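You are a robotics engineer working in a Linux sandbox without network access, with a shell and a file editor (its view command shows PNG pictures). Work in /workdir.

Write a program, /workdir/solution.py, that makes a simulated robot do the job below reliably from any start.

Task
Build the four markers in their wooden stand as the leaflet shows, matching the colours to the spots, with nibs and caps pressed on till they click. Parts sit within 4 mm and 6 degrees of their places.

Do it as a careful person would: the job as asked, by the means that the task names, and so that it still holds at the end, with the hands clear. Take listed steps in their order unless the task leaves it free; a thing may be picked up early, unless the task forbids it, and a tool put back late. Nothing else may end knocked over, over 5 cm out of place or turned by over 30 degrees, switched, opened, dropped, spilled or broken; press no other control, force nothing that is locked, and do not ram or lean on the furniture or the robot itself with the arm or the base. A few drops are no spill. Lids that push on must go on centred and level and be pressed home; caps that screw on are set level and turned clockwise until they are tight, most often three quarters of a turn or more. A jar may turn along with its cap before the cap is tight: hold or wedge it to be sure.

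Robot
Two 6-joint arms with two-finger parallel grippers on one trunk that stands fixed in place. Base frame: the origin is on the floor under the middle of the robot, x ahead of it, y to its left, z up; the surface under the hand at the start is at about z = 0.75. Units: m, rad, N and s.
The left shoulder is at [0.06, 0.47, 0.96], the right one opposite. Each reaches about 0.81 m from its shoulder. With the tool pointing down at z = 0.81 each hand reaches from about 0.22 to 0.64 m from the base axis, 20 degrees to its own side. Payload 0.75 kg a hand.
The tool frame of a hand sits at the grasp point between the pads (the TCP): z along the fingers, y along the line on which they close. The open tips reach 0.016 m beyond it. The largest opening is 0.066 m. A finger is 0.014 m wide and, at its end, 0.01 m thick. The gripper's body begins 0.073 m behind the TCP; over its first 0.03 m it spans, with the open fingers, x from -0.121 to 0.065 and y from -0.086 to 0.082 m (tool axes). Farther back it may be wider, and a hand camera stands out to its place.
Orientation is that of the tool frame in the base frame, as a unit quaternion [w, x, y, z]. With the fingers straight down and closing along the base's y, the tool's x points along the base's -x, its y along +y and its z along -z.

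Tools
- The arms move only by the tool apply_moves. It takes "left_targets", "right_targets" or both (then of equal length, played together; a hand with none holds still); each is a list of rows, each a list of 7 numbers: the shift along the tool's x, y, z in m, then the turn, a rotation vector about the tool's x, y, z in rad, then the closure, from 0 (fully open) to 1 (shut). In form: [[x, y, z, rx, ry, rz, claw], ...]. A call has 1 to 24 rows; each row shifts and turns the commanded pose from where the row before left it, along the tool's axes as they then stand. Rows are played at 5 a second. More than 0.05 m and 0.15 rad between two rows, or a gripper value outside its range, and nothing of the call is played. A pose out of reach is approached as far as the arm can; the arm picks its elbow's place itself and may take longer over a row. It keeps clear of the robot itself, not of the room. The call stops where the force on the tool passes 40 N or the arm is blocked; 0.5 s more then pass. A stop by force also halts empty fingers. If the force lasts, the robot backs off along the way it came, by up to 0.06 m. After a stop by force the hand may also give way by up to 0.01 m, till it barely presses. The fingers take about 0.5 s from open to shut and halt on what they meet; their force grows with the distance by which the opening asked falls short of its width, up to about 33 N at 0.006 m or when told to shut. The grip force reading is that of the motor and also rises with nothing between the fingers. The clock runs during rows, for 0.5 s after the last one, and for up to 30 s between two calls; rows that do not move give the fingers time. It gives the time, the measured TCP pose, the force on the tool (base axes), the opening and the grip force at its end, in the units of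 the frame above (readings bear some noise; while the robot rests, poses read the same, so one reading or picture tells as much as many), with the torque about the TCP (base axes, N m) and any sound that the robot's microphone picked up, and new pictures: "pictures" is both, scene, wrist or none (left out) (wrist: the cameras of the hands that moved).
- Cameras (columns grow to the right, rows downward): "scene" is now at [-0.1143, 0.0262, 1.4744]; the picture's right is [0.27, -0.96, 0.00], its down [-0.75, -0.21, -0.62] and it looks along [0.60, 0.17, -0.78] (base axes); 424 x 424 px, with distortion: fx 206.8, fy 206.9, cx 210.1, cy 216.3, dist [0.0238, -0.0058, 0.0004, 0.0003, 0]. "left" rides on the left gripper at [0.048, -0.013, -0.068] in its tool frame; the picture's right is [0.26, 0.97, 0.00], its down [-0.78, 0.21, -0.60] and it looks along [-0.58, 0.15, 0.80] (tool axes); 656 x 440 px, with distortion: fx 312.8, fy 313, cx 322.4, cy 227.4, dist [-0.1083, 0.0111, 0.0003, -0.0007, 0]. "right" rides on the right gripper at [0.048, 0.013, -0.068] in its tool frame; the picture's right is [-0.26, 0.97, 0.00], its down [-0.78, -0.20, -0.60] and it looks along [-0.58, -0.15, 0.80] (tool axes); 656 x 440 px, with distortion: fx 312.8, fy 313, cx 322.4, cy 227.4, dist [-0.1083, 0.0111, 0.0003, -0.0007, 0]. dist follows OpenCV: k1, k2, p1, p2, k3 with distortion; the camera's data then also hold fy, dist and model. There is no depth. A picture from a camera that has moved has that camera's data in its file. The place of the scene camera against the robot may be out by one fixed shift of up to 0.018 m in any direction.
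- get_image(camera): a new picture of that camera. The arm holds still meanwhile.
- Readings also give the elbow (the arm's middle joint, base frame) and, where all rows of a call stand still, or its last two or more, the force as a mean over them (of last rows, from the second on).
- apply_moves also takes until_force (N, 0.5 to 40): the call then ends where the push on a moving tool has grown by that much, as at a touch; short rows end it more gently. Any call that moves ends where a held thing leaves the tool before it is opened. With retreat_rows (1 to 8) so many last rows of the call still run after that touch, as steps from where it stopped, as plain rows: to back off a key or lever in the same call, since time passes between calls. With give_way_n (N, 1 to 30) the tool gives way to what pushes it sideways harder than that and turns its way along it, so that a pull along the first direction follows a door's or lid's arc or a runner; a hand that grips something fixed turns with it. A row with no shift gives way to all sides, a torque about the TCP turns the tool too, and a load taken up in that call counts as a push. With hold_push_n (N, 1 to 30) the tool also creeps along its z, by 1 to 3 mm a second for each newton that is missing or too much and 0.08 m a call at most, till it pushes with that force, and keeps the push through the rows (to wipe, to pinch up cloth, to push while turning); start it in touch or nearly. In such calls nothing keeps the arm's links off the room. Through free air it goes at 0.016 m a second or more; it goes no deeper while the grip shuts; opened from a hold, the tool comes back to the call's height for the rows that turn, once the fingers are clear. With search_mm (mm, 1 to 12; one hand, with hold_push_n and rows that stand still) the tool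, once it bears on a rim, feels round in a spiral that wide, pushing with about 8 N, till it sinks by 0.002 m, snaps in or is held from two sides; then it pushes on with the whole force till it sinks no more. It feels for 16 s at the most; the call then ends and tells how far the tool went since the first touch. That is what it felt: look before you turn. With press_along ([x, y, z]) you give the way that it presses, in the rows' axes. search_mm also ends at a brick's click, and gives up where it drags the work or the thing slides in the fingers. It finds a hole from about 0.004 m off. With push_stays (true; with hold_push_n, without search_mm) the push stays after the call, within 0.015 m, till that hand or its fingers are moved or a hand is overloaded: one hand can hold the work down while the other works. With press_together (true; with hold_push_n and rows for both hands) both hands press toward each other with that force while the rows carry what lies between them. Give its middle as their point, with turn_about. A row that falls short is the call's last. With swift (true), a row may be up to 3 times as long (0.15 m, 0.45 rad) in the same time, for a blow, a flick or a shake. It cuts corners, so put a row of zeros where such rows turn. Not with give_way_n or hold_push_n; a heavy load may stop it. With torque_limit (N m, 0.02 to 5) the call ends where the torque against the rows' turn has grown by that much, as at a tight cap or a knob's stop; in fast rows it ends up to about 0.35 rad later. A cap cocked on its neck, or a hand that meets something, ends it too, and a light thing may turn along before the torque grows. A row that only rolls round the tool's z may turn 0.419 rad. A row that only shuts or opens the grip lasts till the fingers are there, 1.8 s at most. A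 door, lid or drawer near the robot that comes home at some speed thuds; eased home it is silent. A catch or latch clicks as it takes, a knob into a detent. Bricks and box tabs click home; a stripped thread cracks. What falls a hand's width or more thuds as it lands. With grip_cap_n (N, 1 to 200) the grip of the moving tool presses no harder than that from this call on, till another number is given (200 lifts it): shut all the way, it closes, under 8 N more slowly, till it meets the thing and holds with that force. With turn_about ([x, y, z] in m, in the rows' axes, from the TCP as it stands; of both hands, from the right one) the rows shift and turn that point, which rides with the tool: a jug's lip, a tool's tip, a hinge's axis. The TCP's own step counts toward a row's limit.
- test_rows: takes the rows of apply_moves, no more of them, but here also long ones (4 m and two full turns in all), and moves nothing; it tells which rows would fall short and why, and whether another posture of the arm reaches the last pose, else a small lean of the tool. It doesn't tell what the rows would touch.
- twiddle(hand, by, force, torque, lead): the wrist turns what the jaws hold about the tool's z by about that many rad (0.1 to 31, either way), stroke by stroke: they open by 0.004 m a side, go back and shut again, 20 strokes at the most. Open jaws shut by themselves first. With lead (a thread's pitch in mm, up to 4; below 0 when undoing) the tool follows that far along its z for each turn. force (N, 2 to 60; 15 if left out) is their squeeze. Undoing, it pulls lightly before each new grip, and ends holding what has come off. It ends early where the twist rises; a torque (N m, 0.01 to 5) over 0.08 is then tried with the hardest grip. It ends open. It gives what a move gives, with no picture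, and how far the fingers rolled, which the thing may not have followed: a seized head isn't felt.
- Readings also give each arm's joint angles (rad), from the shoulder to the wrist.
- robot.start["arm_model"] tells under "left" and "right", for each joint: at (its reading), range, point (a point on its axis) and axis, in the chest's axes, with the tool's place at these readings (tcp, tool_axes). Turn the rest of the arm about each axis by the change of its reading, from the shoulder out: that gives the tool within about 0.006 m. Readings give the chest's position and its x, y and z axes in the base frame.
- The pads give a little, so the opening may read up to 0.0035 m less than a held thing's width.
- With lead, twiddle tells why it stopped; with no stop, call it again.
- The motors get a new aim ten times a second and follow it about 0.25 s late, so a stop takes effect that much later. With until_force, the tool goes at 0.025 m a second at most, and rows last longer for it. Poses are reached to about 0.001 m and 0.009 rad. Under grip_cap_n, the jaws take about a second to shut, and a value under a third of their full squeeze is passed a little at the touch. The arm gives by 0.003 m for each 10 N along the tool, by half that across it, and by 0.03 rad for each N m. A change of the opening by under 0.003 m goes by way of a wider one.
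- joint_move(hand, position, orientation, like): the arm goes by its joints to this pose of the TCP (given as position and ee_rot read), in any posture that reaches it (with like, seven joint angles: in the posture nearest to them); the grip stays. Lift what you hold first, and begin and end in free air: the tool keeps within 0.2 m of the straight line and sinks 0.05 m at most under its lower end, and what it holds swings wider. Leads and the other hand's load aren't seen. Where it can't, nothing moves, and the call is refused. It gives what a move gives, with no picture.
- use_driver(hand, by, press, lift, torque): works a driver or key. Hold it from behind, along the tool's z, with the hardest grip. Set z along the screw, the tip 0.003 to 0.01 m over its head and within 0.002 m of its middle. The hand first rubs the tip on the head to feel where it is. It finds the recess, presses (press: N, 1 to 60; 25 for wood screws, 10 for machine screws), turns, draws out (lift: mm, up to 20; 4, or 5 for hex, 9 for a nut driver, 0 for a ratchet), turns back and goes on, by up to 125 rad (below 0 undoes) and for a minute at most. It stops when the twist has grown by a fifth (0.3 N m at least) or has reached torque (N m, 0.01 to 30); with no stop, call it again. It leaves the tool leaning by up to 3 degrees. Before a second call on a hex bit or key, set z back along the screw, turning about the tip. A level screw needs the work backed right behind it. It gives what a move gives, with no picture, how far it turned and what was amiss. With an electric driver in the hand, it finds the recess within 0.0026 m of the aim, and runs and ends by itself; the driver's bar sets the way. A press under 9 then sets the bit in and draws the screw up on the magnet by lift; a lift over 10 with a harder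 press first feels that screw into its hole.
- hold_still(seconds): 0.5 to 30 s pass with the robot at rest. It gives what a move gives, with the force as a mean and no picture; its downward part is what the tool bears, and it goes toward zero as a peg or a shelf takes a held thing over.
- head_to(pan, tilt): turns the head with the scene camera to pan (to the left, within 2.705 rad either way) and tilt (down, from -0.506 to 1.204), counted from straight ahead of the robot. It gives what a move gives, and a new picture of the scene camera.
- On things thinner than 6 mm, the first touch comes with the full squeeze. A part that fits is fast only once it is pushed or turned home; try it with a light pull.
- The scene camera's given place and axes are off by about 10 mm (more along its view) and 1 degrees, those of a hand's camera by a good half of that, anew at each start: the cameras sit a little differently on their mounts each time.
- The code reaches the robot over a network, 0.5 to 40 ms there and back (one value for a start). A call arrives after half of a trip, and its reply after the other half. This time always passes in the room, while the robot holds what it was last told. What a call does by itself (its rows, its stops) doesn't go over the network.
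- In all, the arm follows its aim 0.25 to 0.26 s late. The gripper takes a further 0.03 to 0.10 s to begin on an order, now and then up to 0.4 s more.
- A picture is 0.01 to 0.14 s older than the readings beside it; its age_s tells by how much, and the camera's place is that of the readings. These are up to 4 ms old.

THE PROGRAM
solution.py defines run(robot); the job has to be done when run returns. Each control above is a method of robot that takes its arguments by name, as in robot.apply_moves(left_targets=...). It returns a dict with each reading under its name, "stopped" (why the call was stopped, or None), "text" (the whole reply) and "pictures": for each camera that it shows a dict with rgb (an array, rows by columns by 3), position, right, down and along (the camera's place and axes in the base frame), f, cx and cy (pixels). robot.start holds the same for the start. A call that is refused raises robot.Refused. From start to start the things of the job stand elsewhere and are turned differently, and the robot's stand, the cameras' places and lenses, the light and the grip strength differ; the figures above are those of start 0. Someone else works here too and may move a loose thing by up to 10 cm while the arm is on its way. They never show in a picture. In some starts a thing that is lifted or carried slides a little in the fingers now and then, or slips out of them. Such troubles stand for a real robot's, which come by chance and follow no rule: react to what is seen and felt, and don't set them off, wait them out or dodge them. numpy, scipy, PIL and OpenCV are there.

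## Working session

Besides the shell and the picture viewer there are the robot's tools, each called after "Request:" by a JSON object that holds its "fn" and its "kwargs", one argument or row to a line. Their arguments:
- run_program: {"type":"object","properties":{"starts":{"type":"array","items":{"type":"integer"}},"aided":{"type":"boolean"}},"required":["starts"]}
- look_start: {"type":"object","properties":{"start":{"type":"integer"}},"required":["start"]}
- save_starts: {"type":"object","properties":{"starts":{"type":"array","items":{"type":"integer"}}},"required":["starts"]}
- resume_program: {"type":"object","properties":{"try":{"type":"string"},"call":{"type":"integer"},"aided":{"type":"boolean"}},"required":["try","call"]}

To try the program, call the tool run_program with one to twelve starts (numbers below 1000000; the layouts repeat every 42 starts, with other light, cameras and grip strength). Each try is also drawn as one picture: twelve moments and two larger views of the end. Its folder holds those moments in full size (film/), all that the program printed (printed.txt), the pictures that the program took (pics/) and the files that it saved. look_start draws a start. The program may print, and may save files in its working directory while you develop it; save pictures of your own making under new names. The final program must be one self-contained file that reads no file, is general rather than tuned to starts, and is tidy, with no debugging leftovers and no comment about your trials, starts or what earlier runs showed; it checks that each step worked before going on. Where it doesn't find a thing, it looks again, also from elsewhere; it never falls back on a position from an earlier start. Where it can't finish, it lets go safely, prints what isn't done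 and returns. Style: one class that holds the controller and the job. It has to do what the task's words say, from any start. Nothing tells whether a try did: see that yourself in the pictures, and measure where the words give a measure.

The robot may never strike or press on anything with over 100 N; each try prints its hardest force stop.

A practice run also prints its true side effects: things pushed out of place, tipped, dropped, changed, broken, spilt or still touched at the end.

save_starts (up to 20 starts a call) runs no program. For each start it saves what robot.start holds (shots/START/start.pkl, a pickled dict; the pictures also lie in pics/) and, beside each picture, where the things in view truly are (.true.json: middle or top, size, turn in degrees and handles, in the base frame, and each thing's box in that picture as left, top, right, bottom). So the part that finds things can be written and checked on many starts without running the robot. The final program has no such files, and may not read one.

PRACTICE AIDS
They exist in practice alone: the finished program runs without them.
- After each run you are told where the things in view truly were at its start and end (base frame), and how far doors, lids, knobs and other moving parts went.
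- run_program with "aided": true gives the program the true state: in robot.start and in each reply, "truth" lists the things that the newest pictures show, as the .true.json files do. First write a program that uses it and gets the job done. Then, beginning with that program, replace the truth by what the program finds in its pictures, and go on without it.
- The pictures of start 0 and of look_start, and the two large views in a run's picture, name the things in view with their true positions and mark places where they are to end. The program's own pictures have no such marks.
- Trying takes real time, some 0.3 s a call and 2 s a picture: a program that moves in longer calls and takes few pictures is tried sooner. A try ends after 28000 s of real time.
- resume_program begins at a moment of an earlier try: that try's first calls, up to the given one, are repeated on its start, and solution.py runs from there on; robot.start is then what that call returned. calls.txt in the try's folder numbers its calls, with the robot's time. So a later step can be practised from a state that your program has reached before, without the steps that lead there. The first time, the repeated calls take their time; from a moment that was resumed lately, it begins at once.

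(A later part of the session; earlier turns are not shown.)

```bash
cd /workdir; cat src/d_move.py
```

```text
    # -------------------------------------------------------------------------------------- moving

    def reading_for(self, arm, T, near):
        """The joint readings at which the tool truly has the pose T."""
        q = joints_for(arm.side, T, near)
        if np.isnan(q).any():
            raise Setback(f"the {arm.side} arm cannot reach there")
        return np.clip(q - self.joint_error(arm, chain(arm.side, q).load), *JOINT_RANGE)

    def command_for(self, arm, q):
        """The command that brings the joints to rest at q, coming the way of their heading."""
        return q - joint_lag(chain(arm.side, q).load, arm.heading) - np.where(arm.heading > 0, *arm.trim)

    def play(self, arm, commands):
        """Plays joint commands as rows."""
        stops = [arm.command]
        for command in commands:
            change = abs(command - stops[-1])
            count = int(max(change.sum() / 0.14, change @ JOINT_LEVERS / 0.048)) + 1
            stops += list(np.linspace(stops[-1], command, count + 1)[1:])
        for first in range(0, len(stops) - 1, 24):
            poses = [chain(arm.side, q).T for q in stops[first:first + 25]]
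            rows = [[*step_between(A, B).tolist(), 1 - arm.opening / FULL_OPENING] for A, B in zip(poses, poses[1:])]
            self.check(arm, poses[-1], self.robot.apply_moves(**{arm.side + "_targets": rows}))

    def check(self, moved, commanded, reply):
        """Reads the reply to a move, and gives up the step if it fell short or a part was lost."""
        self.read(reply)
        trouble = reply["stopped"] or ("out of reach" in reply["text"] and f"the {moved.side} arm fell short")
        moved.command = moved.q if trouble else joints_for(moved.side, commanded, moved.q)
        for arm in self.arms:
            if arm.held and arm.width < 2 * RADIUS[arm.held.kind] - 5 * MM:
                part, arm.held = arm.held, None
                self.put(part, None, part.T, np.zeros(6))
                part.lost = True
                raise Setback(f"the {name_of(part)} slipped out")
        if trouble:
            raise Setback(trouble)

    def set_opening(self, arm, opening):
        arm.opening = min(opening, FULL_OPENING)
        self.play(arm, [arm.command] * 2)

    def steer(self, arm, q, goals, pace):
        """Moves the tool from the readings q straight through the goals, pace at a row.

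        A joint that turns round first takes up its play. Returns the readings aimed at.
        """
        start, command, commands = chain(arm.side, q + self.joint_error(arm, arm.load)).T, arm.command, []
        for A, B in zip([start, *goals], goals):
            step = step_between(A, B)
            count = int(max(norm(step[:3]), norm(step[3:]) / 5) / pace) + 1
            for share in np.arange(1, count + 1) / count:
                aim = self.reading_for(arm, A @ motion(step * share), q)
                moves = abs(aim - q) > 1.1e-3
                turning = moves & (np.sign(aim - q) != arm.heading)
                arm.heading = np.where(moves, np.sign(aim - q), arm.heading)
                if turning.any():
                    command = np.where(turning, self.command_for(arm, q), command)
                    commands.append(command)
                q = np.where(moves, aim, q)
                command = np.where(moves, self.command_for(arm, q), command)
                commands.append(command)
        self.play(arm, commands + [command] * 2)
        return q

    def drive(self, arm, goal, pace=15 * MM):
        """Moves the tool straight through free air, and learns from its miss."""
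        start = arm.q
        aim = self.steer(arm, start, [goal], pace)
        miss = np.clip(arm.q - aim, -0.02, 0.02) * (aim != start)
        arm.trim += 0.5 * miss * np.where([arm.heading > 0, arm.heading < 0], 1, 0.4)

    def swing(self, arm, q):
        """Moves by the joints to the readings q."""
        arm.heading = np.where(q > arm.q, 1, -1)
        arm.trim[:] = 0
        command = self.command_for(arm, q)
        T = chain(arm.side, command).T
        try:
            reply = self.robot.joint_move(
                hand=arm.side, position=T[:3, 3].tolist(),
                orientation=np.roll(Rotation.from_matrix(T[:3, :3]).as_quat(), 1).tolist(),
                like=np.insert(command * JOINT_SIGNS[arm.side], 2, 0).tolist())
        except self.robot.Refused:
            self.play(arm, np.linspace(arm.command, command, 8)[1:])
        else:
            self.check(arm, T, reply)

    def above(self, arm, T, level, bend=0.5):
        """T lifted to a level, and drawn in toward the shoulder till the elbow has that bend."""
        T = raised(T, max(level - T[2, 3], 0))
        for _ in range(40):
            if joints_for(arm.side, T)[2] > bend:
                break
            inward = (SHOULDER[arm.side] - T[:3, 3] + HAND * T[:3, 2]) * [1, 1, 0]
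            T = pose(inward * 5 * MM / norm(inward)) @ T
        return T

    def free_way(self, arm, goal):
        """The lowest way to goal that leads over everything and past the other arm, or None."""
        low, other = joints_for(arm.side, goal), self.other(arm)
        berth = min(ARM_BERTH, self.arms_gap(arm, [arm.q], other.q) - 3 * MM)
        for level in np.arange(0.88, 1.2, 0.03):
            start, end = self.above(arm, arm.T, level), self.above(arm, goal, level)
            first, last = joints_along(arm.side, arm.T, start, arm.q), joints_along(arm.side, goal, end)
            if np.isnan([first, last, low]).any():
                break
            stops = [arm.q, first, *route(first, last), low]
            way = np.vstack([np.linspace(a, b, 10) for a, b in zip(stops, stops[1:])])
            poses = np.array([chain(arm.side, q).T for q in way[10:-10]])
            if self.clearance(self.hand_balls(arm), poses).min() > 22 * MM and self.arms_gap(arm, way, other.q) > berth:
                return Record(start=start, end=end, joints=last)
        return None

    def travel(self, arm, goal):
        """Lifts the tool, swings it over by the joints, and lowers it to goal."""
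        way = self.free_way(arm, goal)
        if way is None:
            raise Setback(f"the {arm.side} arm has no free way")
        if norm(step_between(arm.T, way.start)[:3]) > 4 * MM:
            self.drive(arm, way.start, 25 * MM)
        for q in route(arm.q, self.reading_for(arm, way.end, way.joints)):
            self.swing(arm, q)
        if norm(step_between(way.end, goal)[:3]) > 4 * MM:
            self.drive(arm, goal, 20 * MM)

    def other(self, arm):
        return self.arms[arm is self.arms[0]]

    def park(self, arm):
        """Takes an arm out of the way to its own side, and the other arm too if that bars its way."""
        if arm.T[1, 3] / PARKED[arm.side][1, 3] < 0.9:
            if self.free_way(arm, PARKED[arm.side]) is None:
                self.travel(self.other(arm), PARKED[self.other(arm).side])
            self.travel(arm, PARKED[arm.side])

    def rise(self, arm, level, pace=10 * MM):
        if arm.T[2, 3] < level - 2 * MM:
            self.drive(arm, self.above(arm, arm.T, level, LEAST_BEND), pace)

    # ------------------------------------------------------------------------------------ planning

    def hand_balls(self, arm):
        balls = gripper_balls(arm.side, round(arm.opening or arm.width, 3))
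        if arm.held:
            part = part_balls(arm.held.kind)
            balls = np.vstack([balls, np.c_[apply(arm.held.base, part[:, :3]), part[:, 3]]])
        return balls

    def arm_balls(self, arm, q):
        """Balls in the base frame that cover a whole arm at the joint angles q."""
        links, hand = chain(arm.side, q), self.hand_balls(arm)
        limbs = np.vstack([np.linspace(links.points[k], links.points[k + 2], 7) for k in (0, 2)])
        return np.r_[np.c_[limbs, np.full(len(limbs), 55 * MM)], np.c_[apply(links.T, hand[:, :3]), hand[:, 3]]]

    def arms_gap(self, arm, way, other_q):
        """The least gap between an arm on its way and the other arm at given joint angles."""
        own, others = np.vstack([self.arm_balls(arm, q) for q in way]), self.arm_balls(self.other(arm), other_q)
        return np.min(cdist(own[:, :3], others[:, :3]) - own[:, 3:] - others[:, 3])

    def clearance(self, balls, poses, ignore=None):
        """For each pose, the least gap between the balls and the robot or the things on the bench.

        Fingertips have to come close to whatever lies on the table, so that counts as 3 mm smaller.
        """
        centres, radii = apply(poses, balls[:, :3]), balls[:, 3]
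        gaps = np.minimum(centres[..., 2] - TABLE + 3 * MM, gap_to_body(centres))
        for thing in self.solids():
            if thing is ignore or thing.parent in self.arms:
                continue
            offsets = centres - apply(thing.T, thing.shape.middle)
            close = np.einsum("...i,...i", offsets, offsets) < (thing.shape.radius + radii + 25 * MM) ** 2
            local = apply(inv(thing.T), centres[close])
            gap = np.min([(local @ walls[:, :3].T - walls[:, 3]).max(1) for walls in thing.shape.solids], 0)
            gaps[close] = np.minimum(gaps[close], gap + 3 * MM * (thing.parent is None and thing is not self.stand))
        return (gaps - radii).min(-1)

    def merit(self, arm, poses, opening, lift, ignore=None):
        """How well the arm can work at each pose and up to lift above it: 1 at best."""
        low = joints_for(arm.side, poses)
        Q = np.stack([low, joints_for(arm.side, raised(poses, lift), low)])
        wrist = norm((poses[..., :3, 3] - HAND * poses[..., :3, 2] - SHOULDER[arm.side])[..., :2], axis=-1)
        elbow, bend = Q[..., 2].min(0), np.min(Q[..., 4] * np.sign(low[..., 4]), 0)
        room = np.minimum(Q - JOINT_RANGE[0], JOINT_RANGE[1] - Q).min((0, -1))
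        spare = elbow - LEAST_BEND - 0.1 * self.caution
        margin = np.min([spare / 0.3, (bend - 0.12) / 0.25, room / 0.15 - 0.5, (wrist - 0.14) / 0.05], 0)
        for height in np.array([0, 15, 35]) * MM:
            fit = margin > 0
            gap = self.clearance(gripper_balls(arm.side, round(opening, 3)), raised(poses[fit], height), ignore)
            margin[fit] = np.minimum(margin[fit], (gap / MM + 1 - 3 * self.caution) / 6)
        comfort = np.minimum(margin, 1) - 0.08 * abs(low[..., 3]) - 0.15 * ramp(elbow, 1.3, 0.5)
        return np.where(margin > 0, comfort, -np.inf)

    def best_turns(self, arm, part, poses, grip, opening, lift):
        """For a part at each pose, the merit and the angle of the best turn of a grip about its axis."""
        spins = np.arange(0, 360, 90 if part.kind == "barrel" else 15) * DEG
        from_above = np.arctan2(-poses[:, 2, 1], -poses[:, 2, 0])
        if part.kind == "barrel":
            from_above = np.round(from_above / (90 * DEG)) * 90 * DEG
        spins = np.where(poses[:, 2, 2, None] > 0.5, spins, from_above[:, None])
        turns = np.tile(np.eye(4), (*spins.shape, 1, 1))
        turns[..., :3, :3] = Rotation.from_rotvec(spins.reshape(-1, 1) * UP).as_matrix().reshape(*spins.shape, 3, 3)
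        merits = self.merit(arm, poses[:, None] @ turns @ grip, opening, lift, part)
        return merits.max(1), spins[range(len(poses)), merits.argmax(1)]

    def takings(self, part, sources):
        """Each way to take a part, with its merit and its turn about the part for each source pose."""
        width = 2 * RADIUS[part.kind]
        if sources is None:
            yield part.parent, inv(part.base), [(None, np.ones(1), np.zeros(1))]
            return
        for arm, (tilt, height, depth) in product(self.arms, GRIPS[part.kind]):
            grip = pose(height * MM * UP, tool_axes(0, tilt * DEG)) @ pose([-2 * MM, 0, -depth * MM])
            ways = []
            for room in (16 * MM, 10 * MM, 7 * MM):
                merits, spins = self.best_turns(arm, part, sources, grip, width + room, LIFT[part.kind])
                if merits.max() > -np.inf:
                    ways.append((width + room, merits - 4000 * (room - 16 * MM) ** 2, spins))
                if merits.min() > 0.7:
                    break
            if ways:
                yield arm, grip, ways

    def plan_moves(self, part, seats, sources=None):
        """The best way to bring a part to each seat, or from each of several poses to one seat."""
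        if sources is None and part.parent not in self.arms:
            sources = part.T[None]
        count = len(seats) if len(seats) > 1 or sources is None else len(sources)
        plans = [NO_PLAN] * count
        targets, entry = np.array([seat_pose(seat) for seat in seats]), seats[0].entry
        for arm, grip, ways in self.takings(part, sources):
            cost = abs(np.arccos(-grip[2, 2]) / DEG - 25) / 90 if entry else 0
            for drop in seats[0].drops:
                setting, turns = self.best_turns(arm, part, raised(targets, drop), grip,
                                                 2 * RADIUS[part.kind] + 8 * MM, entry + 12 * MM - drop)
                for opening, taking, spins in ways:
                    merits = taking + setting - cost - 8 * drop
                    for k in np.flatnonzero(merits > [plan.merit for plan in plans]):
                        i, j = k % len(spins), k % len(seats)
                        plans[k] = Record(merit=merits[k], part=part, arm=arm, opening=opening, seat=seats[j],
                                          drop=drop, grip=upright(yaw=spins[i]) @ grip, sequel=None,
                                          end=raised(targets[j], drop) @ upright(yaw=turns[j]) @ grip)
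        return plans

    def rack_seats(self, part):
        """The free holes in the rack's row for a kind of part."""
        if part.kind not in RACK_ROWS:
            return []
        x, z = RACK_ROWS[part.kind]
        taken = [other.T[:3, 3] for other in self.parts if not other.lost]
        return [make_seat(self.rack, pose([x, y, z]), None, RACK_TOP - z, RACK_TOP - z) for y in RACK_COLUMNS
                if norm(taken - apply(self.rack.T, [x, y, z]), axis=1).min() > 0.02]

    def resting_places(self, part):
        """Groups of places, the safest first, where a part can wait for another grip or hand."""
        spots = [np.array([x, y, TABLE]) for x in self.rack.T[0, 3] + np.arange(-0.08, 0.11, 0.03)
                 for y in np.arange(self.rack.T[1, 3], self.tray.T[1, 3] + 0.05, 0.03)]
        yaws = {"barrel": (0, 30, 60), "cartridge": ()}.get(part.kind, [0])
        standing = [upright(spot, yaw * DEG) for spot in spots for yaw in yaws]
        lying = [laid(part.kind, spot + RADIUS[part.kind] * UP, yaw * DEG)
                 for spot in spots for yaw in range(0, 360, 45)]
        if part.parent in self.arms and part.seen is False:
            standing = []
        else:
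            yield self.rack_seats(part)
        for poses in (standing, lying):
            poses = np.reshape(poses, (-1, 4, 4))
            free = self.clearance(part_balls(part.kind), raised(poses, 15 * MM), part) > 15 * MM
            yield [make_seat(None, T) for T in poses[free]]

    def plan_relay(self, part, seat):
        """The first half of the best way to a seat by way of a resting place."""
        best = NO_PLAN
        for places in filter(None, self.resting_places(part)):
            firsts = [plan for plan in self.plan_moves(part, places) if plan is not NO_PLAN]
            sources = np.array([seat_pose(plan.seat) for plan in firsts])
            for first, second in zip(firsts, self.plan_moves(part, [seat], sources) if firsts else []):
                first.merit = min(first.merit, second.merit) + 0.1 * (first.merit + second.merit) - 0.6
                first.sequel = second
                best = best_of([best, first])
            if best.merit > 0:
                break
        return best

    def seat_of(self, kind, hole):
        """Where a part belongs: the frame that bears it, its pose there, and its way in."""
        low, gate, entry = np.array(SEATS[kind]) * MM
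        if kind == "barrel":
            parent, base = self.stand, pose([*HOLES[hole, :2], low])
        else:
            parent, base = self.parts[self.hole_colours[hole]], pose(low * UP)
        return make_seat(parent, base, hole, gate - low, entry - low, np.array(DROPS[kind]) * MM)

    def open_holes(self, kind):
        return [hole for hole in range(4) if not any(part.kind == kind and part.hole == hole for part in self.parts)]

    def plan_hole(self, kind, hole):
        """The best move toward filling a hole. A grip that keeps failing is given up."""
        seat, held = self.seat_of(kind, hole), [arm.held for arm in self.arms if arm.held]
        parts = [part for part in held or self.parts
                 if part.kind == kind and part.hole is None and part.colour in (DARK, self.hole_colours[hole])]
        best = best_of(self.plan_moves(part, [seat])[0] for part in parts if not (held and part.failures % 4 == 3))
        if best.merit < 0.3:
            best = best_of([best, *(self.plan_relay(part, seat) for part in parts)])
        return best

    def next_move(self, kind):
        """The move that is easiest and least in the way of those that are still to come."""
        def blocks(plan, later):
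            plan, later = plan.sequel or plan, later.sequel or later
            hand = gripper_balls(later.arm.side, 2 * RADIUS[kind] + 8 * MM)
            centres = apply(seat_pose(plan.seat), part_balls(kind)[:, :3])
            gaps = norm(apply(later.end, hand[:, :3]) - centres[:, None], axis=2) - hand[:, 3] - RADIUS[kind]
            return plan is not later and gaps.min() < 7 * MM

        plans = []
        for hole in self.open_holes(kind):
            for self.caution in (1, 0):
                plan = self.plan_hole(kind, hole)
                if plan is not NO_PLAN:
                    plans.append(plan)
                    break
        self.caution = 1
        if not plans:
            raise Setback(f"no way to bring a {kind} to its place")
        return max(plans, key=lambda plan: plan.merit - 3 * sum(blocks(plan, later) for later in plans))

    def viewpoint(self, arm, target, yaw, tilt, distance):
        """The tool's pose at which its camera has a point in the free upper part of its picture."""
        axes, mount = tool_axes(yaw, tilt), np.array(CAMERA_MOUNT[arm.side][:3])
        return pose(target - axes @ (mount + distance * np.array([-0.36, -9 * mount[1], 0.92])), axes)

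    def side_view(self, holder, target, low):
        """A pose from which the other hand sees a point while the holder comes down to low.

        Each failure with the held part leads to another one.
        """
        arm = self.other(holder)
        ways = np.array(list(product(np.arange(-120, 121, 10) * DEG, (25 * DEG, 40 * DEG), (0.22, 0.26, 0.3, 0.36))))
        poses = np.array([self.viewpoint(arm, target, *way) for way in ways])
        across = abs(np.sin(ways[:, 0] - np.arctan2(low[1, 2], low[0, 2])))
        merits = self.merit(arm, poses, FULL_OPENING, 0) + across - 4 * ways[:, 2] + 0.5 * ways[:, 1]
        merits[self.clearance(self.hand_balls(arm), poses) < 30 * MM] = -np.inf
        descent = np.linspace(holder.q, joints_for(holder.side, low, holder.q), 3)
        views = (poses[k] for k in np.argsort(-merits) if merits[k] > -np.inf
                 and self.arms_gap(holder, descent, joints_for(arm.side, poses[k])) > ARM_BERTH + 5 * MM)
        first = 3 * holder.held.failures
        return next((T for T in islice(views, first, first + 20) if self.free_way(arm, T)), None)
```

```bash
cd /workdir; cat src/e_job.py
```

```text
    # --------------------------------------------------------------------------------- taking stock

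    def look_down(self, arm, place, yaw=0.0, tilt=0.0, distance=0.34):
        """Looks at a place on the table, more aslant than asked if the reach requires it."""
        self.park(self.other(arm))
        for more in np.arange(0, 41, 5) * DEG:
            T = self.viewpoint(arm, np.r_[place[:2], TABLE], yaw, tilt + more, distance)
            if joints_for(arm.side, T)[2] > 0.5:
                break
        self.travel(arm, self.above(arm, T, 0))
        self.play(arm, [arm.command] * 2)
        return self.look(arm)

    def look_at(self, arm, place, swerve, tilt, distance=0.31):
        """Like look_down, with swerve and tilt in degrees from the arm's own direction."""
        bearing = np.arctan2(*(place[:2] - SHOULDER[arm.side][:2])[::-1])
        return self.look_down(arm, place, bearing + swerve * DEG, tilt * DEG, distance)

    def add_kit(self):
        self.stand, self.rack = (self.add_frame(kind, None, pose(), np.zeros(6), SHAPES[kind])
                                 for kind in ("stand", "rack"))
        self.parts = [self.add_frame("barrel", None, pose(), np.zeros(6), SHAPES["barrel"], colour)
                      for colour in range(4)]
        self.parts += [self.add_frame(kind, self.rack, pose([x, y, z]), IN_RACK, SHAPES[kind],
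                                      DARK if kind == "nib" else VIVID)
                       for kind, (x, z) in RACK_ROWS.items() for y in RACK_COLUMNS]
        for thing in (self.stand, self.rack, *self.parts):
            thing.lost, thing.hole, thing.failures = thing.parent is None, None, 0
        self.refresh()

    def discover(self, view):
        """Searches a picture for whatever of the kit is unknown."""
        for finger in view.camera.parent.fingers:
            finger.seen = finger.seen or (self.match(view, finger) or 0) >= GOOD_FIT
        if self.stand.seen and self.hole_colours is None:
            self.hole_colours = self.read_colours(view, apply(self.stand.T, SPOTS + MM * UP))
        for kind in RACK_ROWS:
            row = [part for part in self.parts if part.kind == kind and part.colour == VIVID]
            if row and self.rack.seen:
                tops = np.array([apply(part.T, 0.8 * LENGTH[kind] * UP) for part in row])
                for part, colour in zip(row, self.read_colours(view, tops) or ()):
                    part.colour = colour
        for part in self.parts:
            if part.lost and self.leaflet:
                self.find(view, part)

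    def scan(self, arm, y, found):
        """Looks at the mat around one side coordinate until found() holds. Returns the last view."""
        for shift, distance in (((-2, 0), 36), ((-8, 0), 33), ((4, 0), 33), ((-2, 5), 29), ((-2, -5), 29),
                                ((-10, 6), 33), ((-10, -6), 33), ((6, 6), 33), ((6, -6), 33)):
            place = np.array([self.mat[:, 0].mean(), y]) + np.array(shift) / 100
            view = self.look_down(arm, place, distance=distance / 100)
            self.discover(view)
            if found():
                return view
        raise Setback("a part of the kit was not found")

    def survey(self):
        """Finds the kit, and learns the errors of both arms from several views of it."""
        left, right = self.arms
        for arm in self.arms:
            self.swing(arm, joints_for(arm.side, self.above(arm, arm.T, 1.05)))
        self.mat = self.find_mat(self.robot.start["pictures"]["scene"])
        for pan, tilt in ((0.15, 0.9), (0.5, 0.8), (-0.2, 1.0)):
            if self.mat is None:
                self.park(left)
                self.mat = self.find_mat(self.robot.head_to(pan=pan, tilt=tilt)["pictures"]["scene"])
        if self.mat is None:
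            raise Setback("the kit's mat was not found")
        self.add_kit()
        views = [self.scan(right, self.mat[0, 1] + 0.11, lambda: all(part.colour != VIVID for part in self.parts))]
        for swerve, tilt in ((-35, 20), (35, 20)):
            self.look_at(right, self.rack.T[:3, 3], swerve, tilt)
        views.append(self.scan(left, self.mat[:, 1].mean(), lambda: self.hole_colours))
        self.find_leaflet(views)
        for swerve, tilt in ((-35, 20), (35, 20)):
            self.look_at(left, self.stand.T[:3, 3], swerve, tilt)
        self.scan(left, self.mat[1, 1] - 0.12, lambda: not any(part.lost for part in self.parts))
        barrels = np.array([apply(part.T, part.shape.middle) for part in self.parts[:4]])
        self.tray = self.add_frame("tray", None, pose([*barrels[:, :2].mean(0), TABLE]), np.zeros(6),
                                   wooden_block(55, np.ptp(barrels[:, 1]) / 2 / MM + 35, TRAY_FLOOR / MM))
        self.refresh()
        for arm, block in ((left, self.rack), (right, self.stand)):
            for swerve in (0, 25, -25):
                self.look_at(arm, block.T[:3, 3], swerve, 0, 0.33)
                if block.seen:
                    break
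            else:
                raise Setback(f"the two cameras do not agree on the {block.kind}")
        self.calibrated = True

    def find_in_seats(self, view, part):
        """Tries whether a part has dropped into a free seat. Nibs and caps then sit on it loosely."""
        kept = part.parent, part.base, part.lost, self.covariance.copy()
        seats = [self.seat_of(part.kind, hole) for hole in self.open_holes(part.kind)] + self.rack_seats(part)
        pressed = part.kind in PRESSED
        for seat, height in product(seats, (0, 8 * MM) if pressed else [0]):
            deviations = spread(1.5, 4, 3, 0) if pressed else spread(0.5, 0.6, 0.5, 1)
            self.put(part, seat.parent, raised(seat.base, height), deviations)
            marks = probes(part.kind)
            marks = apply(part.T, marks[(marks[:, 3] == OWN) & (marks[:, 4] > 0), :3][-1])
            shows = self.colour_at(view, marks[None], part.colour)[0] > 0.5
            if shows and (self.match(view, part, SURE_FIT) or 0) >= SURE_FIT:
                if not pressed and seat.hole is not None and self.hole_colours[seat.hole] == part.colour:
                    part.hole = seat.hole
                return True
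        part.parent, part.base, part.lost, self.covariance = kept
        self.refresh()
        return False

    def search(self, thing):
        """Looks for a lost thing, from where it was last seen outward, then once more from aside."""
        last = thing.T[:3, 3].copy()
        places = sorted(product(self.rack.T[0, 3] + np.array([-0.07, 0.09]), np.arange(-0.3, 0.6, 0.17)),
                        key=lambda place: norm(place - last[:2]))
        holders = [arm for arm in self.arms if arm.held]
        for count, place in enumerate([last, last, *places, *places[:5]]):
            arm = (holders or [self.arms[int(place[1] < 0)]])[0]
            swerve, tilt = ((-30, -10), (30, 12))[count % 2]
            view = self.look_at(arm, np.array(place), swerve, tilt, 0.32)
            if not thing.lost or self.find(view, thing) or (thing in self.parts and self.find_in_seats(view, thing)):
                self.look_at(arm, thing.T[:3, 3], -swerve, 15, 0.3)
                if thing.seen is not False:
                    return
                thing.lost, thing.hole = True, None
        raise Setback(f"the {name_of(thing)} was not found")

    # ------------------------------------------------------------------------------------- the job

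    def pick(self, plan):
        """Comes down on a part in two stages, each with a look at it, then grips and lifts it."""
        arm, part = plan.arm, plan.part
        planned = part.T

        def goal(height):
            return self.above(arm, raised(part.T @ plan.grip, height), 0, LEAST_BEND)

        self.park(self.other(arm))
        over = top_of(part) + 28 * MM - goal(0)[2, 3]
        self.travel(arm, goal(over + 10 * MM))
        arm.opening = plan.opening
        for height in (over, 12 * MM):
            self.drive(arm, goal(height))
            self.look(arm)
            if part.seen is False:
                part.lost = True
                raise Setback(f"the {name_of(part)} is not where it was")
            if shifted(planned, part.T) or self.clearance(self.hand_balls(arm), goal(0), part) < -2 * MM:
                raise Setback(f"things have shifted around the {name_of(part)}")
        self.drive(arm, goal(0), 6 * MM)
        self.set_opening(arm, 0)
        if not -4 * MM < arm.width - 2 * RADIUS[part.kind] < 2 * MM:
            part.lost = part.parent is None or part.failures > 0
            raise Setback(f"the fingers did not close on the {name_of(part)}")
        self.take_hold(arm, part)
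        self.rise(arm, arm.T[2, 3] + LIFT[part.kind], 6 * MM)
        self.look(arm)

    def take_hold(self, arm, part):
        """The pads centre the part between them and turn it flat against themselves."""
        T = inv(arm.T) @ part.T
        axis = T[:3, 2] * [1, 0, 1] / norm(T[:3, 2] * [1, 0, 1])
        across = np.array([0.0, 1.0, 0.0])
        held = pose(T[:3, 3] * [1, 0, 1], np.c_[np.cross(across, axis), across, axis])
        arm.held = part
        self.put(part, arm, held, np.zeros(6))
        pinch = part.T @ pose(-(axis @ held[:3, 3]) * UP)
        self.loosen(part, np.array([0.7 * MM, 0.3 * MM, 0.7 * MM, 0.7 * DEG, 1.2 * DEG, 0.5 * DEG]), pinch)

    def tool_over(self, plan, height):
        """The tool's pose that holds the part at a height over its seat."""
        T = seat_pose(plan.seat)
        spin = yaw_of(inv(T) @ plan.end @ plan.part.base)
        if plan.part.kind == "barrel":
            spin = np.round(spin / (90 * DEG)) * 90 * DEG
        return raised(T @ upright(yaw=spin), height) @ inv(plan.part.base)

    def miss(self, plan):
        """From the seat to the lower end of the part."""
        return plan.part.T[:3, 3] - seat_pose(plan.seat)[:3, 3]

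    def line_up(self, plan):
        """Brings the part to just above its seat, with the other hand looking on from the side."""
        arm, part, seat = plan.arm, plan.part, plan.seat
        place, grip = seat_pose(seat), part.base
        self.park(self.other(arm))
        tallest = max([top_of(other) for other in self.parts if other.hole is not None] + [place[2, 3] + seat.entry])
        self.travel(arm, self.above(arm, self.tool_over(plan, tallest + 22 * MM - place[2, 3]), 0))
        side = self.side_view(arm, place[:3, 3] + (seat.entry + 10 * MM) * UP, self.tool_over(plan, plan.drop))
        watchers = [arm]
        if side is not None:
            self.travel(self.other(arm), side)
            self.play(self.other(arm), [self.other(arm).command] * 2)
            watchers.append(self.other(arm))
        heights = [None, seat.entry + 12 * MM] + 3 * [seat.gate + 4 * MM]
        for count, height in enumerate(heights):
            if count > 2:
                self.drive(arm, self.tool_over(plan, height + 5 * MM), 5 * MM)
            if count:
                self.drive(arm, self.tool_over(plan, height), (15 if count == 1 else 5) * MM)
            self.unsettle(part, 0.3, 0.4)
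            for watcher in watchers[-1 if count > 1 else 0:]:
                if watcher is not arm:
                    self.loosen(part, spread(0, 0, lift=4))
                self.look(watcher)
            if part.seen is False and seat.parent:
                raise Setback(f"the {name_of(part)} cannot be made out in the hand")
            if self.stand.seen is False:
                self.stand.lost = True
                raise Setback("the stand is not where it was")
            if shifted(place, seat_pose(seat)) or shifted(grip, part.base):
                raise Setback(f"the {name_of(part)} or its seat has shifted")
            if count > 1 and norm(self.miss(plan)[:2]) < 1.5 * MM:
                break
        return watchers[-1]

    def lower(self, plan):
        """Lowers the part in steps, each of which it has to follow; nibs and caps till they click."""
        arm, part, seat = plan.arm, plan.part, plan.seat
        pressed = seat.hole is not None and part.kind in PRESSED
        end, clicks = -MM if pressed else plan.drop, self.clicks
        heights = [*np.arange(seat.gate - 8 * MM, end + 4 * MM, -12 * MM), end]
        aim, goals = arm.q, [self.tool_over(plan, seat.gate + 2 * MM)]

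        def stuck():
            return self.clicks == clicks and self.miss(plan)[2] > max(height, 0) + 3.5 * MM

        for height in heights + pressed * [*np.arange(-4, -26, -3) * MM]:
            goal = self.tool_over(plan, height)
            aim, goals = self.steer(arm, aim, goals + [goal], 4 * MM), []
            if stuck() and self.miss(plan)[2] < max(seat.drops) + MM:
                break
            back = np.arctan2(*-self.miss(plan)[1::-1])
            for swerve in (0, 120, 240, 60, 300, 180) if seat.gate else ():
                if stuck():
                    aside = pose(turn(UP * (back + swerve * DEG)) @ [2.5 * MM, 0, 0])
                    aim = self.steer(arm, aim, [aside @ goal], 2 * MM)
            if stuck():
                raise Setback(f"the {name_of(part)} did not go in")
            if self.clicks > clicks:
                break
        self.play(arm, [self.command_for(arm, arm.q)])
        if pressed and self.clicks == clicks:
            raise Setback(f"the {name_of(part)} did not click")

    def let_go(self, plan):
        arm, part, seat = plan.arm, plan.part, plan.seat
        spin = np.round(yaw_of(inv(seat_pose(seat)) @ part.T) / (90 * DEG)) * 90 * DEG
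        if seat.hole is None:
            deviations = IN_RACK if seat.parent else spread(2, 0.1, 0.2, 3)
        else:
            deviations = IN_STAND if part.kind == "barrel" else ON_BARREL
        arm.held, part.hole = None, seat.hole
        self.put(part, seat.parent, seat.base @ upright(yaw=spin), deviations)
        self.unsettle(self.stand, 1, 0.5)
        self.set_opening(arm, 2 * RADIUS[part.kind] + 10 * MM)
        self.rise(arm, top_of(part) + 32 * MM)
        self.set_opening(arm, FULL_OPENING)

    def move(self, plan):
        """Takes a part to its seat and makes sure that it is there."""
        part = plan.part
        if part.parent is not plan.arm:
            self.pick(plan)
        watcher = self.line_up(plan)
        self.lower(plan)
        self.let_go(plan)
        self.look(watcher)
        if part.seen is False and (part.hole is None or part.kind in ("barrel", "cartridge")):
            part.lost, part.hole = True, None
            raise Setback(f"the {name_of(part)} did not stay in its place")

    def regroup(self):
        """After a setback: frees the hands and lifts them clear."""
        for arm in self.arms:
            with suppress(*self.setbacks):
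                if not arm.held and arm.opening == 0:
                    self.set_opening(arm, arm.width + 14 * MM)
                self.rise(arm, min(arm.T[2, 3] + 60 * MM, 0.95), 6 * MM)
                if not arm.held:
                    self.set_opening(arm, FULL_OPENING)

    def build(self):
        """Fills the stand, one kind of part after the other."""
        setbacks, troubled = 0, False
        for kind in SEATS:
            while self.open_holes(kind):
                plan = None
                try:
                    if troubled:
                        self.regroup()
                    for thing in (self.stand, *self.parts):
                        if thing.lost:
                            self.search(thing)
                    if self.open_holes(kind):
                        plan = self.next_move(kind)
                        self.move(plan)
                    troubled = False
                except self.setbacks as setback:
                    print(f"Setback: {setback}")
                    setbacks, troubled = setbacks + 1, True
                    if plan:
                        plan.part.failures += 1
                    if setbacks > 24:
                        raise Setback("too many setbacks") from None

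    def withdraw(self):
        """Sets down what is still held, and takes both hands away."""
        for arm in self.arms:
            with suppress(*self.setbacks):
                if arm.held:
                    self.regroup()
                    plan = best_of(plan for places in filter(None, self.resting_places(arm.held))
                                   for plan in self.plan_moves(arm.held, places))
                    if plan is not NO_PLAN:
                        self.move(plan)
        for arm in self.arms:
            with suppress(*self.setbacks):
                self.park(arm)

    def take_stock(self):
        """Surveys the kit, from the beginning again if the pictures do not add up."""
        for _ in range(3):
            try:
                return self.survey()
            except self.setbacks as setback:
                print(f"Setback: {setback}")
                self.forget()
        raise Setback("the kit could not be made out")

    def work(self):
        try:
            self.take_stock()
            self.build()
        except Setback as setback:
            missing = [name_of(part) for part in self.parts if part.hole is None] or ["all"]
            print(f"Not finished, as {setback}. Not in place: {', '.join(missing)}.")
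        self.withdraw()


def run(robot):
    MarkerBuilder(robot).work()
```

```bash
cd /workdir/dev; cat tail.py; cat x0.py; cat dry.py; cat sub.py
```

```text
# ============================ development tail
import pickle, os, time, glob, traceback
np.set_printoptions(precision=1, suppress=True, linewidth=200, formatter={'float': '{:.1f}'.format})
import sys, types
sys.modules['devmod'] = types.ModuleType('devmod'); sys.modules['devmod'].Record = Record; Record.__module__ = 'devmod'
NOTES = []
def print(*a, **k):
    import builtins
    if str(a[0]).startswith(('Setback', 'Traceback', 'Not fin')): NOTES.append('#%d ' % CALLS[0] + str(a[0])[-110:].replace('Setback: ', ''))
    if __name__ == 'ld' or str(a[0]).startswith(('SUMMARY', 't=')): builtins.print(*a, **k)
    if __name__ != 'ld':
        with open('dev.txt', 'a') as f: builtins.print(*a, **k, file=f)
CALLS = [0]
def truth_pose(t):
    R = turn(UP * t['yaw'] * DEG)
    if t['name'].endswith('barrel') and t['tilt'] > 45: R = R @ turn([-np.pi / 2, 0, 0])
    return pose(np.array(t['centre']) - R[:, 2] * t['size'][2] / 2, R)
def draw(B, view, sc=2):
    im = cv2.resize((view.image * 255).astype(np.uint8), None, fx=sc, fy=sc, interpolation=cv2.INTER_CUBIC)
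    for t in B.solids():
        if t.kind == 'palm': continue
        e = visible_edges(view, view.camera.T, t, [s for s in B.solids() if s is not view.camera.parent.palm])
        if not len(e.points): continue
        find_edges(view, e, 3); _, w, _ = edge_errors(view, inv(view.camera.T) @ t.T, e, .8)
        for p, k in zip(e.pixels, w): cv2.circle(im, tuple(int(round(x)) for x in (p + .5) * sc - .5), 1, (0, 255, 0) if k > .5 else (255, 0, 0), -1)
    return im
class Proxy:
    def __init__(self, robot, n=0):
        self.r, self.n, self.start, self.Refused, self.truth, self.t, self.log = robot, n, robot.start, robot.Refused, {}, 0, []
    def __getattr__(self, name):
        def call(*a, **k):
            try: m = getattr(self.r, name)(*a, **k)
            except self.Refused as e:
                self.log.append((self.n, 'refused', k, str(e))); print('   refused after #%d' % self.n, e); NOTES.append('#%d refused' % self.n); raise
            self.n += 1; CALLS[0] = self.n
            self.last = m
            if m.get('truth'): self.truth = m['truth']
            self.t = m.get('t', self.t)
            self.log.append((self.n, name, k, {a: b for a, b in m.items() if a not in ('pictures', 'arm_model')}))
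            extra = [l for l in m.get('text', '').split('\n') if l and not l.startswith(('t:', 'left_', 'right_', 'chest', 'head', 'left joints allow', 'right joints allow'))]
            if name != 'get_image' and (extra or m.get('stopped')): print('   #%d' % self.n, m.get('stopped'), extra)
            return m
        return call
def nm(p): return (COLOUR_NAMES[p.colour][:2] if p.colour < 4 else '') + p.kind[:4]
def truth_of(B, p):
    c = [t for t in B.robot.truth if t['name'].endswith(p.kind) and (p.colour >= 4 or t['name'].startswith(COLOUR_NAMES[p.colour]))]
    mid = apply(p.T, p.shape.middle)
    return min(c, key=lambda t: norm(t['centre'] - mid)) if c else None
def err(B, p):
    t = truth_of(B, p)
    return '%s e%s' % (nm(p), (apply(p.T, p.shape.middle) - t['centre']) * 1000) + ' z%.0f t%s' % (t['centre'][2] * 1000 - 750 - t['size'][2] * 500, t['tilt']) if t else nm(p) + ' ?'
class Dev(MarkerBuilder):
    verbose, focus, overlay, saving = 1, None, False, True
    def look(self, arm):
        T0 = arm.T.copy(); t0 = time.process_time()
        self.shares = {}
        view = super().look(arm)
        if self.overlay and self.overlay(self.robot.n): cv2.imwrite('/tmp/o%03d.jpg' % self.robot.n, draw(self, view)[..., ::-1])
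        if self.verbose:
            f = self.focus
            print(' #%d look %s jump%s' % (self.robot.n, arm.side[0], (arm.T[:3, 3] - T0[:3, 3]) * 1000), 'R%s S%s n%d' % (*('?YN'[(t.seen is not None) + (t.seen is False)] for t in (self.rack, self.stand)), sum(bool(p.seen) for p in self.parts)), 'miss', [nm(p) for p in self.parts if p.seen is False],
                  '' if f is None else '%s sh%s' % (err(self, f), self.shares.get(id(f))), err(self, self.stand) if not self.stand.lost else '')
        return view
    def match(self, view, thing, least=GOOD_FIT, guess=None):
        s = super().match(view, thing, least, guess)
        if self.verbose > 2: print('      match', nm(thing), 'least %.2f' % least, guess is not None, s and round(float(s), 2))
        if hasattr(self, 'shares'): self.shares[id(thing)] = s and round(float(s), 2)
        return s
    def steer(self, arm, q, goals, pace):
        r = super().steer(arm, q, goals, pace)
        if self.verbose > 1 or getattr(self, 'lowering', 0):
            print(' #%d steer miss%s rot%s F%s' % (self.robot.n, (arm.T[:3, 3] - goals[-1][:3, 3]) * 1000, step_between(goals[-1], arm.T)[3:] / DEG, self.reply[arm.side + '_force']), self.miss(self.job) * 1000 if getattr(self, 'lowering', 0) else '')
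        return r
    def move(self, plan):
        self.focus, self.job = plan.part, plan
        self.save()
        print('MOVE #%d' % self.robot.n, nm(plan.part), plan.arm.side, 'tilt %.0f h %.0f drop %.0f hole %s merit %.2f t=%.0f' % (np.arccos(-plan.grip[2, 2]) / DEG, plan.grip[2, 3] * 1000, plan.drop * 1000, plan.seat.hole, plan.merit, self.robot.t))
        return super().move(plan)
    def lower(self, plan):
        t = truth_of(self, plan.part)
        print('  LOWER #%d est miss' % self.robot.n, self.miss(plan)[:2] * 1000)
        self.lowering = 1
        try: return super().lower(plan)
        finally: self.lowering = 0
    def search(self, thing):
        print('SEARCH #%d' % self.robot.n, nm(thing)); self.focus = thing
        super().search(thing)
        print('FOUND #%d' % self.robot.n, err(self, thing), thing.parent and thing.parent.kind, thing.hole)
    def regroup(self):
        self.save(); print('REGROUP #%d' % self.robot.n)
        return super().regroup()
    def save(self):
        if not self.saving: return
        d = {k: v for k, v in self.__dict__.items() if k not in ('robot', 'reply', 'overlay', 'setbacks')}
        pickle.dump(d, open('s%03d.pkl' % self.robot.n, 'wb'))
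def begin(robot, resume=None):
    if resume:
        B = Dev.__new__(Dev); B.__dict__.update(pickle.load(open('/workdir/runs/%s/s%03d.pkl' % resume, 'rb'))); B.robot = Proxy(robot, resume[1]); B.setbacks = Setback, robot.Refused
        if 'left_width' in robot.start: B.read(robot.start)
    else:
        B = Dev(Proxy(robot)); B.robot.log.append((0, 'start', {}, {a: b for a, b in robot.start.items() if a not in ('pictures', 'arm_model')}))
    return B
def run(robot):
    B = begin(robot, RESUME)
    try: main(B)
    except Exception: print(traceback.format_exc()[-700:])
    finally: print('SUMMARY', [l for l in NOTES]); pickle.dump(B.robot.log, open('log.pkl', 'wb')); print('t=%.0f calls=%d cpu=%.0f' % (B.robot.t, B.robot.n, time.process_time()))
RESUME=None
def main(B):
    B.work()
# kinematic dry run of the whole build on true layouts: reports near-singular passes, range trouble, clearances
import plan1, ld
from plan1 import *
ld.joint_lag=lambda load,heading:np.zeros(6)
class Kin:
    class Refused(Exception): pass
    def __init__(s,B): s.B=B; s.q={a.side:a.q.copy() for a in B.arms}; s.w={a.side:.066 for a in B.arms}; s.notes=[]; s.n=0; s.rows=0; s.gap=1
    def reply(s,heard=None):
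        s.n+=1
        r=dict(stopped=None,text='',heard=heard)
        for k in s.q: r[k+'_joint angles']=np.insert(s.q[k]*JOINT_SIGNS[k],2,0); r[k+'_width']=s.w[k]
        return r
    def note(s,t):
        fr=[f.name for f in traceback.extract_stack() if f.filename=='/tmp/all.py' and f.name not in('play','steer','drive','build','move','swing')]
        t='%s:%s'%(t,'/'.join(fr))
        if t.split(' ')[0] not in [x.split(' ')[0] for x in s.notes[-1:]]: s.notes.append(t)
    def apply_moves(s,**k):
        (key,rows),=k.items(); side=key.split('_')[0]; B=s.B; arm=B.arms[side=='right']; q=s.q[side]; T=chain(side,q).T; b=9; q0=q; ps=[]
        for r in rows:
            assert norm(r[:3])<=.05 and norm(r[3:6])<=.15
            T=T@motion(r[:6]); n=joints_for(side,T,q); s.rows+=1; ps.append(T)
            if np.isnan(n).any() or (n<JOINT_RANGE[0]-1e-6).any() or (n>JOINT_RANGE[1]+1e-6).any(): s.note('RANGE %s'%np.round(n,2).tolist())
            if abs(n-q).max()>1e-4: b=min(b,abs(n[4]))
            q=n
        if b<.08: s.note('sing %.2f dq4 %.1f %s z%.2f-%.2f'%(b,q[3]-q0[3],nm(arm.held) if arm.held else 'empty',chain(side,q0).T[2,3],T[2,3]))
        s.q[side]=q; s.w[side]=(1-rows[-1][6])*.066 or 2*RADIUS[B.job.part.kind]
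        heard=None
        if arm.held and B.job.seat.hole is not None and arm.held.kind in PRESSED and B.lowering and (T@arm.held.base)[2,3]<seat_pose(B.job.seat)[2,3]: heard='snap'
        if not B.lowering:
            g=B.clearance(B.hand_balls(arm),np.array(ps),B.job.part).min() if not arm.held else B.clearance(gripper_balls(side,.02),np.array(ps)).min()
            ag=B.arms_gap(arm,[q],B.other(arm).q)
            if ag<.02: s.note('ARMS %.0f'%(ag*1000))
            if g<0:
                bad=0
                s.note('GAP %.0f %s>%s m%.2f'%(g*1000,nm(B.job.part),bad,B.job.merit))
        return s.reply(heard)
    def joint_move(s,hand,position,orientation,like):
        q=np.delete(like,2)*JOINT_SIGNS[hand]; a=s.q[hand]
        if a[4]*q[4]<0 and abs(a[3]-q[3])>.3 and min(abs(a[4]),abs(q[4]))>.05: s.note('cross')
        if (q<JOINT_RANGE[0]).any() or (q>JOINT_RANGE[1]).any(): s.note('JRANGE')
        s.q[hand]=q; return s.reply()
class Dry(MarkerBuilder):
    lowering=0
    def look(s,arm):
        for p in s.parts: p.seen=True
    def move(s,plan): s.job=plan; s.moves+=1; super().move(plan)
    def lower(s,plan):
        s.lowering=1
        try: super().lower(plan)
        finally: s.lowering=0
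if __name__=='__main__':
  for s in map(int,sys.argv[1:]):
    B=world(s); B.__class__=Dry; B.moves=0; B.calibrated=True; R=B.robot=Kin(B); B.setbacks=Setback,; t0=time.time()
    for a in B.arms: a.command=a.q
    B.job=Record(part=None,seat=Record(parent=None,hole=None))
    try: B.build(); B.withdraw()
    except Setback as e: R.notes.append(str(e))
    print(s,'moves',B.moves,'calls',R.n,'rows',R.rows,'%.0fs'%(time.time()-t0),R.notes,flush=True)
def sub(f,a,b,n=1):
    s=open('/workdir/'+f).read(); assert s.count(a)>=1,(f,a); assert n==0 or s.count(a)==n,(f,a,s.count(a)); open('/workdir/'+f,'w').write(s.replace(a,b))
def cut(f,a,b,new):
    s=open('/workdir/'+f).read(); i=s.index(a); j=s.index(b,i); open('/workdir/'+f,'w').write(s[:i]+new+s[j:])
```

```bash
cd /workdir/dev; cat ld.py plan1.py; cat rs.py; cat fs.py; cat rp.py
```

```text
import sys,pickle,types,os
OWN_CODE=os.environ.get('CODE')
if OWN_CODE: src=open('/workdir/runs/%s/solution.py'%OWN_CODE).read()
else: src=''.join(open('/workdir/src/'+f).read() for f in('a_head.py','b_filter.py','c_see.py','d_move.py','e_job.py'))+open('/workdir/dev/tail.py').read()
open('/tmp/all.py','w').write(src)
exec(compile(src,'/tmp/all.py','exec'))
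def load(run,n):
    B=Dev.__new__(Dev); B.__dict__.update(pickle.load(open('/workdir/runs/%s/s%03d.pkl'%(run,n),'rb'))); return B
def log(run): return pickle.load(open('/workdir/runs/%s/log.pkl'%run,'rb'))
import json
from PIL import Image
def pics(run):
    return [f for f in sorted(glob.glob('/workdir/runs/%s/pics/*.png'%run),key=lambda f:int(os.path.basename(f).split('_')[0])) if not os.path.basename(f).startswith('000')]
def picmap(run):
    n=[e[0] for e in log(run) if e[1] in('get_image','head_to')]; P=pics(run)
    return dict(zip(n[::-1],P[::-1]))
def loadpic(f):
    p=json.load(open(f[:-4]+'.json')); p['rgb']=np.array(Image.open(f).convert('RGB')); return p
class End(BaseException): pass
class Fake:
    class Refused(Exception): pass
    def __init__(s,run,n0=0,n1=10**9):
        L=log(run); s.P=picmap(run); s.n1=n1
        s.start=[e[3] for e in L if e[1]!='refused' and 'left_width' in e[3]][0]
        if os.path.exists('/workdir/runs/%s/pics/000_scene.png'%run): s.start=dict(s.start,pictures={'scene':loadpic('/workdir/runs/%s/pics/000_scene.png'%run)})
        s.L=[e for e in L if e[0]>n0 or (e[0]==n0 and e[1]=='refused')]
    def __getattr__(s,name):
        def call(**k):
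            if not s.L or s.L[0][0]>s.n1: raise End()
            n,nm_,k0,m=s.L.pop(0)
            if nm_=='refused': raise s.Refused(m)
            if nm_!=name: print('DIVERGED at',n,nm_,name); raise End()
            m=dict(m)
            if n in s.P: m['pictures']={k.get('camera','scene'):loadpic(s.P[n])}
            return m
        return call
from ld import *
LAY=pickle.load(open('/workdir/lay.pkl','rb'))
SD=float(os.environ.get('SD',0)); rng=np.random.default_rng(int(os.environ.get('SEED',0)))
def world(s):
    B=MarkerBuilder(Record(Refused=KeyError,start=pickle.load(open(f'/workdir/shots/{s}/start.pkl','rb')))); T={t['name']:truth_pose(t) for t in LAY[s]}
    nb=np.array([truth_pose(t)[:2,3] for t in LAY[s] if t['name'].endswith('nib')])
    B.add_kit(); B.put(B.stand,None,pose(rng.normal(0,SD,3)*[1,1,0])@T['marker stand'],np.zeros(6)); B.put(B.rack,None,pose([nb[0,0],nb[:,1].min()+.075,.75]),np.zeros(6))
    for c in range(4): B.put(B.parts[c],None,T[COLOUR_NAMES[c]+' marker barrel'],np.zeros(6))
    for kind,cols in dict(cap=(0,1,2,3),cartridge=(1,3,0,2)).items():
        for p,c in zip([p for p in B.parts if p.kind==kind],cols): p.colour=c
    B.hole_colours=(0,1,2,3)
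    barrels=np.array([apply(p.T,p.shape.middle) for p in B.parts[:4]])
    B.tray=B.add_frame("tray",None,pose([*barrels[:,:2].mean(0),TABLE]),np.zeros(6),wooden_block(55,np.ptp(barrels[:,1])/2/MM+35,15)); B.refresh()
    corner=apply(B.stand.T,[[x,y,0] for x in(-.11,.11) for y in(-.037,.037)])[:,0].max()
    B.leaflet=B.add_frame('leaflet',None,pose([max(corner+.005,nb[0,0]+.1),.1,TABLE])@motion([0,0,0,0,.53,0]),np.zeros(6),SHAPES['leaflet']); B.refresh()
    return B
if __name__=='__main__':
  for s in map(int,sys.argv[1:]):
    B=world(s); out=[]; t0=time.time()
    for kind in("barrel","cartridge","nib","cap"):
        out.append('|'); n=0
        while B.open_holes(kind) and n<9:
            n+=1
            try: p=B.next_move(kind)
            except Setback: out.append('NOPLAN'); break
            seat=p.seat; arm=p.arm
            B.put(p.part,seat.parent,seat.base,np.zeros(6)); p.part.hole=seat.hole
            arm.q=joints_for(arm.side,B.above(arm,raised(p.end,seat.entry+.03),0)); B.refresh()
            v=B.side_view(arm,seat_pose(seat)[:3,3]+(seat.entry+.01)*UP,p.end)
            t='%s%.0f'%(arm.side[0],np.arccos(-p.grip[2,2])/DEG)
            if seat.hole is None: t+='>'+('R' if seat.parent else 'S' if seat.base[2,2]>.5 else 'L')
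            if p.merit<.3: t+=':%.1f'%p.merit
            if v is None: t+='!V'
            else:
                a=abs(np.sin(np.arctan2(v[1,2],v[0,2])-np.arctan2(p.end[1,2],p.end[0,2])))
                if a<.7: t+='v%.1f'%a
            out.append(t)
    print('%2d'%s,' '.join(out),'%.0fs'%(time.time()-t0),flush=True)
# replays the survey pictures of runs with the current vision code
from ld import *
V=int(os.environ.get('V',0))
for run in sys.argv[1:]:
    F=Fake(run); R=Proxy(F); B=Dev(R); B.verbose=V; B.saving=False; B.overlay=lambda n:bool(os.environ.get('O'))
    B.add_kit(); B.mat=B.find_mat(loadpic('/workdir/runs/%s/pics/000_scene.png'%run))
    views=[]; out=[]; t0=time.process_time()
    while F.L and len(views)<int(os.environ.get('N',14)):
        n,name,k,m=F.L[0]
        if name=='refused': F.L.pop(0); continue
        if name=='head_to': B.mat=B.find_mat(R.head_to()['pictures']['scene']); continue
        if name!='get_image': B.read(getattr(R,name)()); continue
        arm=B.arms[k['camera']=='right']; v=B.look(arm); views.append(v)
        B.discover(v)
        if len(views)>=2 and not(B.leaflet or B.stand.lost or B.rack.lost): B.find_leaflet(views)
        out.append(arm.side[0]+':'+'R'*bool(B.rack.seen)+'S'*bool(B.stand.seen)+'-'+''.join(nm(p)[0] for p in [B.stand,B.rack]+B.parts[:4] if p.lost)+('' if B.hole_colours else 'H')+('P' if any(p.colour==VIVID for p in B.parts) else ''))
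    print(run,' '.join(out),'cpu %.0f'%(time.process_time()-t0)); print('    ',' '.join(err(B,p).split(' z')[0] for p in [B.stand]+B.parts[:5]), 'sd',np.sqrt(np.diag(B.covariance)[B.stand.slots][:2])*1000)
    if os.environ.get('RES'):
        for v in views:
            if norm(v.eye[:3,3]-B.stand.T[:3,3])>.45: continue
            e=visible_edges(v,v.eye,B.stand,[]); 
            if len(e.points)<50: continue
            find_edges(v,e,3); er,w,J=edge_errors(v,inv(v.eye)@B.stand.T,e,1.5); g=norm(J[:,:2],axis=1)
            P=e.points*1000; hole=(abs(P[:,1]-8)<12)&(abs(P[:,0])<95); spot=e.colours==VIVID; out=~hole&~spot
            print('   ',' '.join('%s %.2f (%.2f)'%(n,np.average((er/g*1000)[m],weights=w[m]+1e-9),w[m].mean()) for n,m in (('hole',hole),('spot',spot),('out',out)) if m.any()))
# fs.py run state part from to: tries to find a lost part in each picture
from ld import *
import copy
run,n0,name,a,b=sys.argv[1],int(sys.argv[2]),sys.argv[3],int(sys.argv[4]),int(sys.argv[5])
B=load(run,n0); B.verbose=0; B.overlay=None; PM=picmap(run); part=[p for p in B.parts if nm(p)==name]
part=[p for p in part if p.lost or p.parent in B.arms or len(part)==1][0]
for arm in B.arms: arm.held=None
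B.put(part,None,part.T,np.zeros(6)); part.lost=True; k=B.parts.index(part)
for n,nm_,kw,m in log(run):
    if nm_=='refused' or not n0<n<=b: continue
    if nm_!='get_image': B.read(m); continue
    if n<a: continue
    R=Record(n=n,truth=m['truth'],get_image=lambda camera:{'pictures':{camera:loadpic(PM[n])}})
    B.robot=R; v=B.look(B.arms[kw['camera']=='right']); B.robot=None; C=copy.deepcopy(B); C.robot=R; v.camera=C.arms[kw['camera']=='right'].camera; p=C.parts[k]
    C.verbose=int(os.environ.get('V',0)); C.shares={}; t=truth_of(C,p); t0=time.time()
    f=C.find(v,p) or C.find_in_seats(v,p)
    if t: sight=np.array(t['centre'])-v.camera.T[:3,3]; px=project(v,apply(inv(v.camera.T),np.array(t['centre'])))
    print(n,f,t and 'px%s d%.0f a%.0f'%(px.astype(int),norm(sight)*1000,np.arccos(-sight[2]/norm(sight))/DEG),(err(C,p),p.T[:3,2]*10,C.shares.get(id(p)),p.parent and p.parent.kind) if f else '','%.1fs'%(time.time()-t0))
    if os.environ.get('O'): cv2.imwrite('/tmp/o%03d.jpg'%n,draw(C,v)[...,::-1])
# rp.py run from to [overlay calls]: replays a run (CODE=run uses its own code)
from ld import *
run,n0,n1=sys.argv[1],int(sys.argv[2]),int(sys.argv[3]); want=[int(a) for a in sys.argv[4:]]
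F=Fake(run,n0,n1)
if n0: B=load(run,n0); B.robot=Proxy(F,n0); B.setbacks=Setback,F.Refused
else: B=Dev(Proxy(F))
B.saving=False; B.overlay=lambda n:n in want; B.verbose=int(os.environ.get('V',1))
try:
    if not n0: B.take_stock()
    B.build()
except End: pass
```

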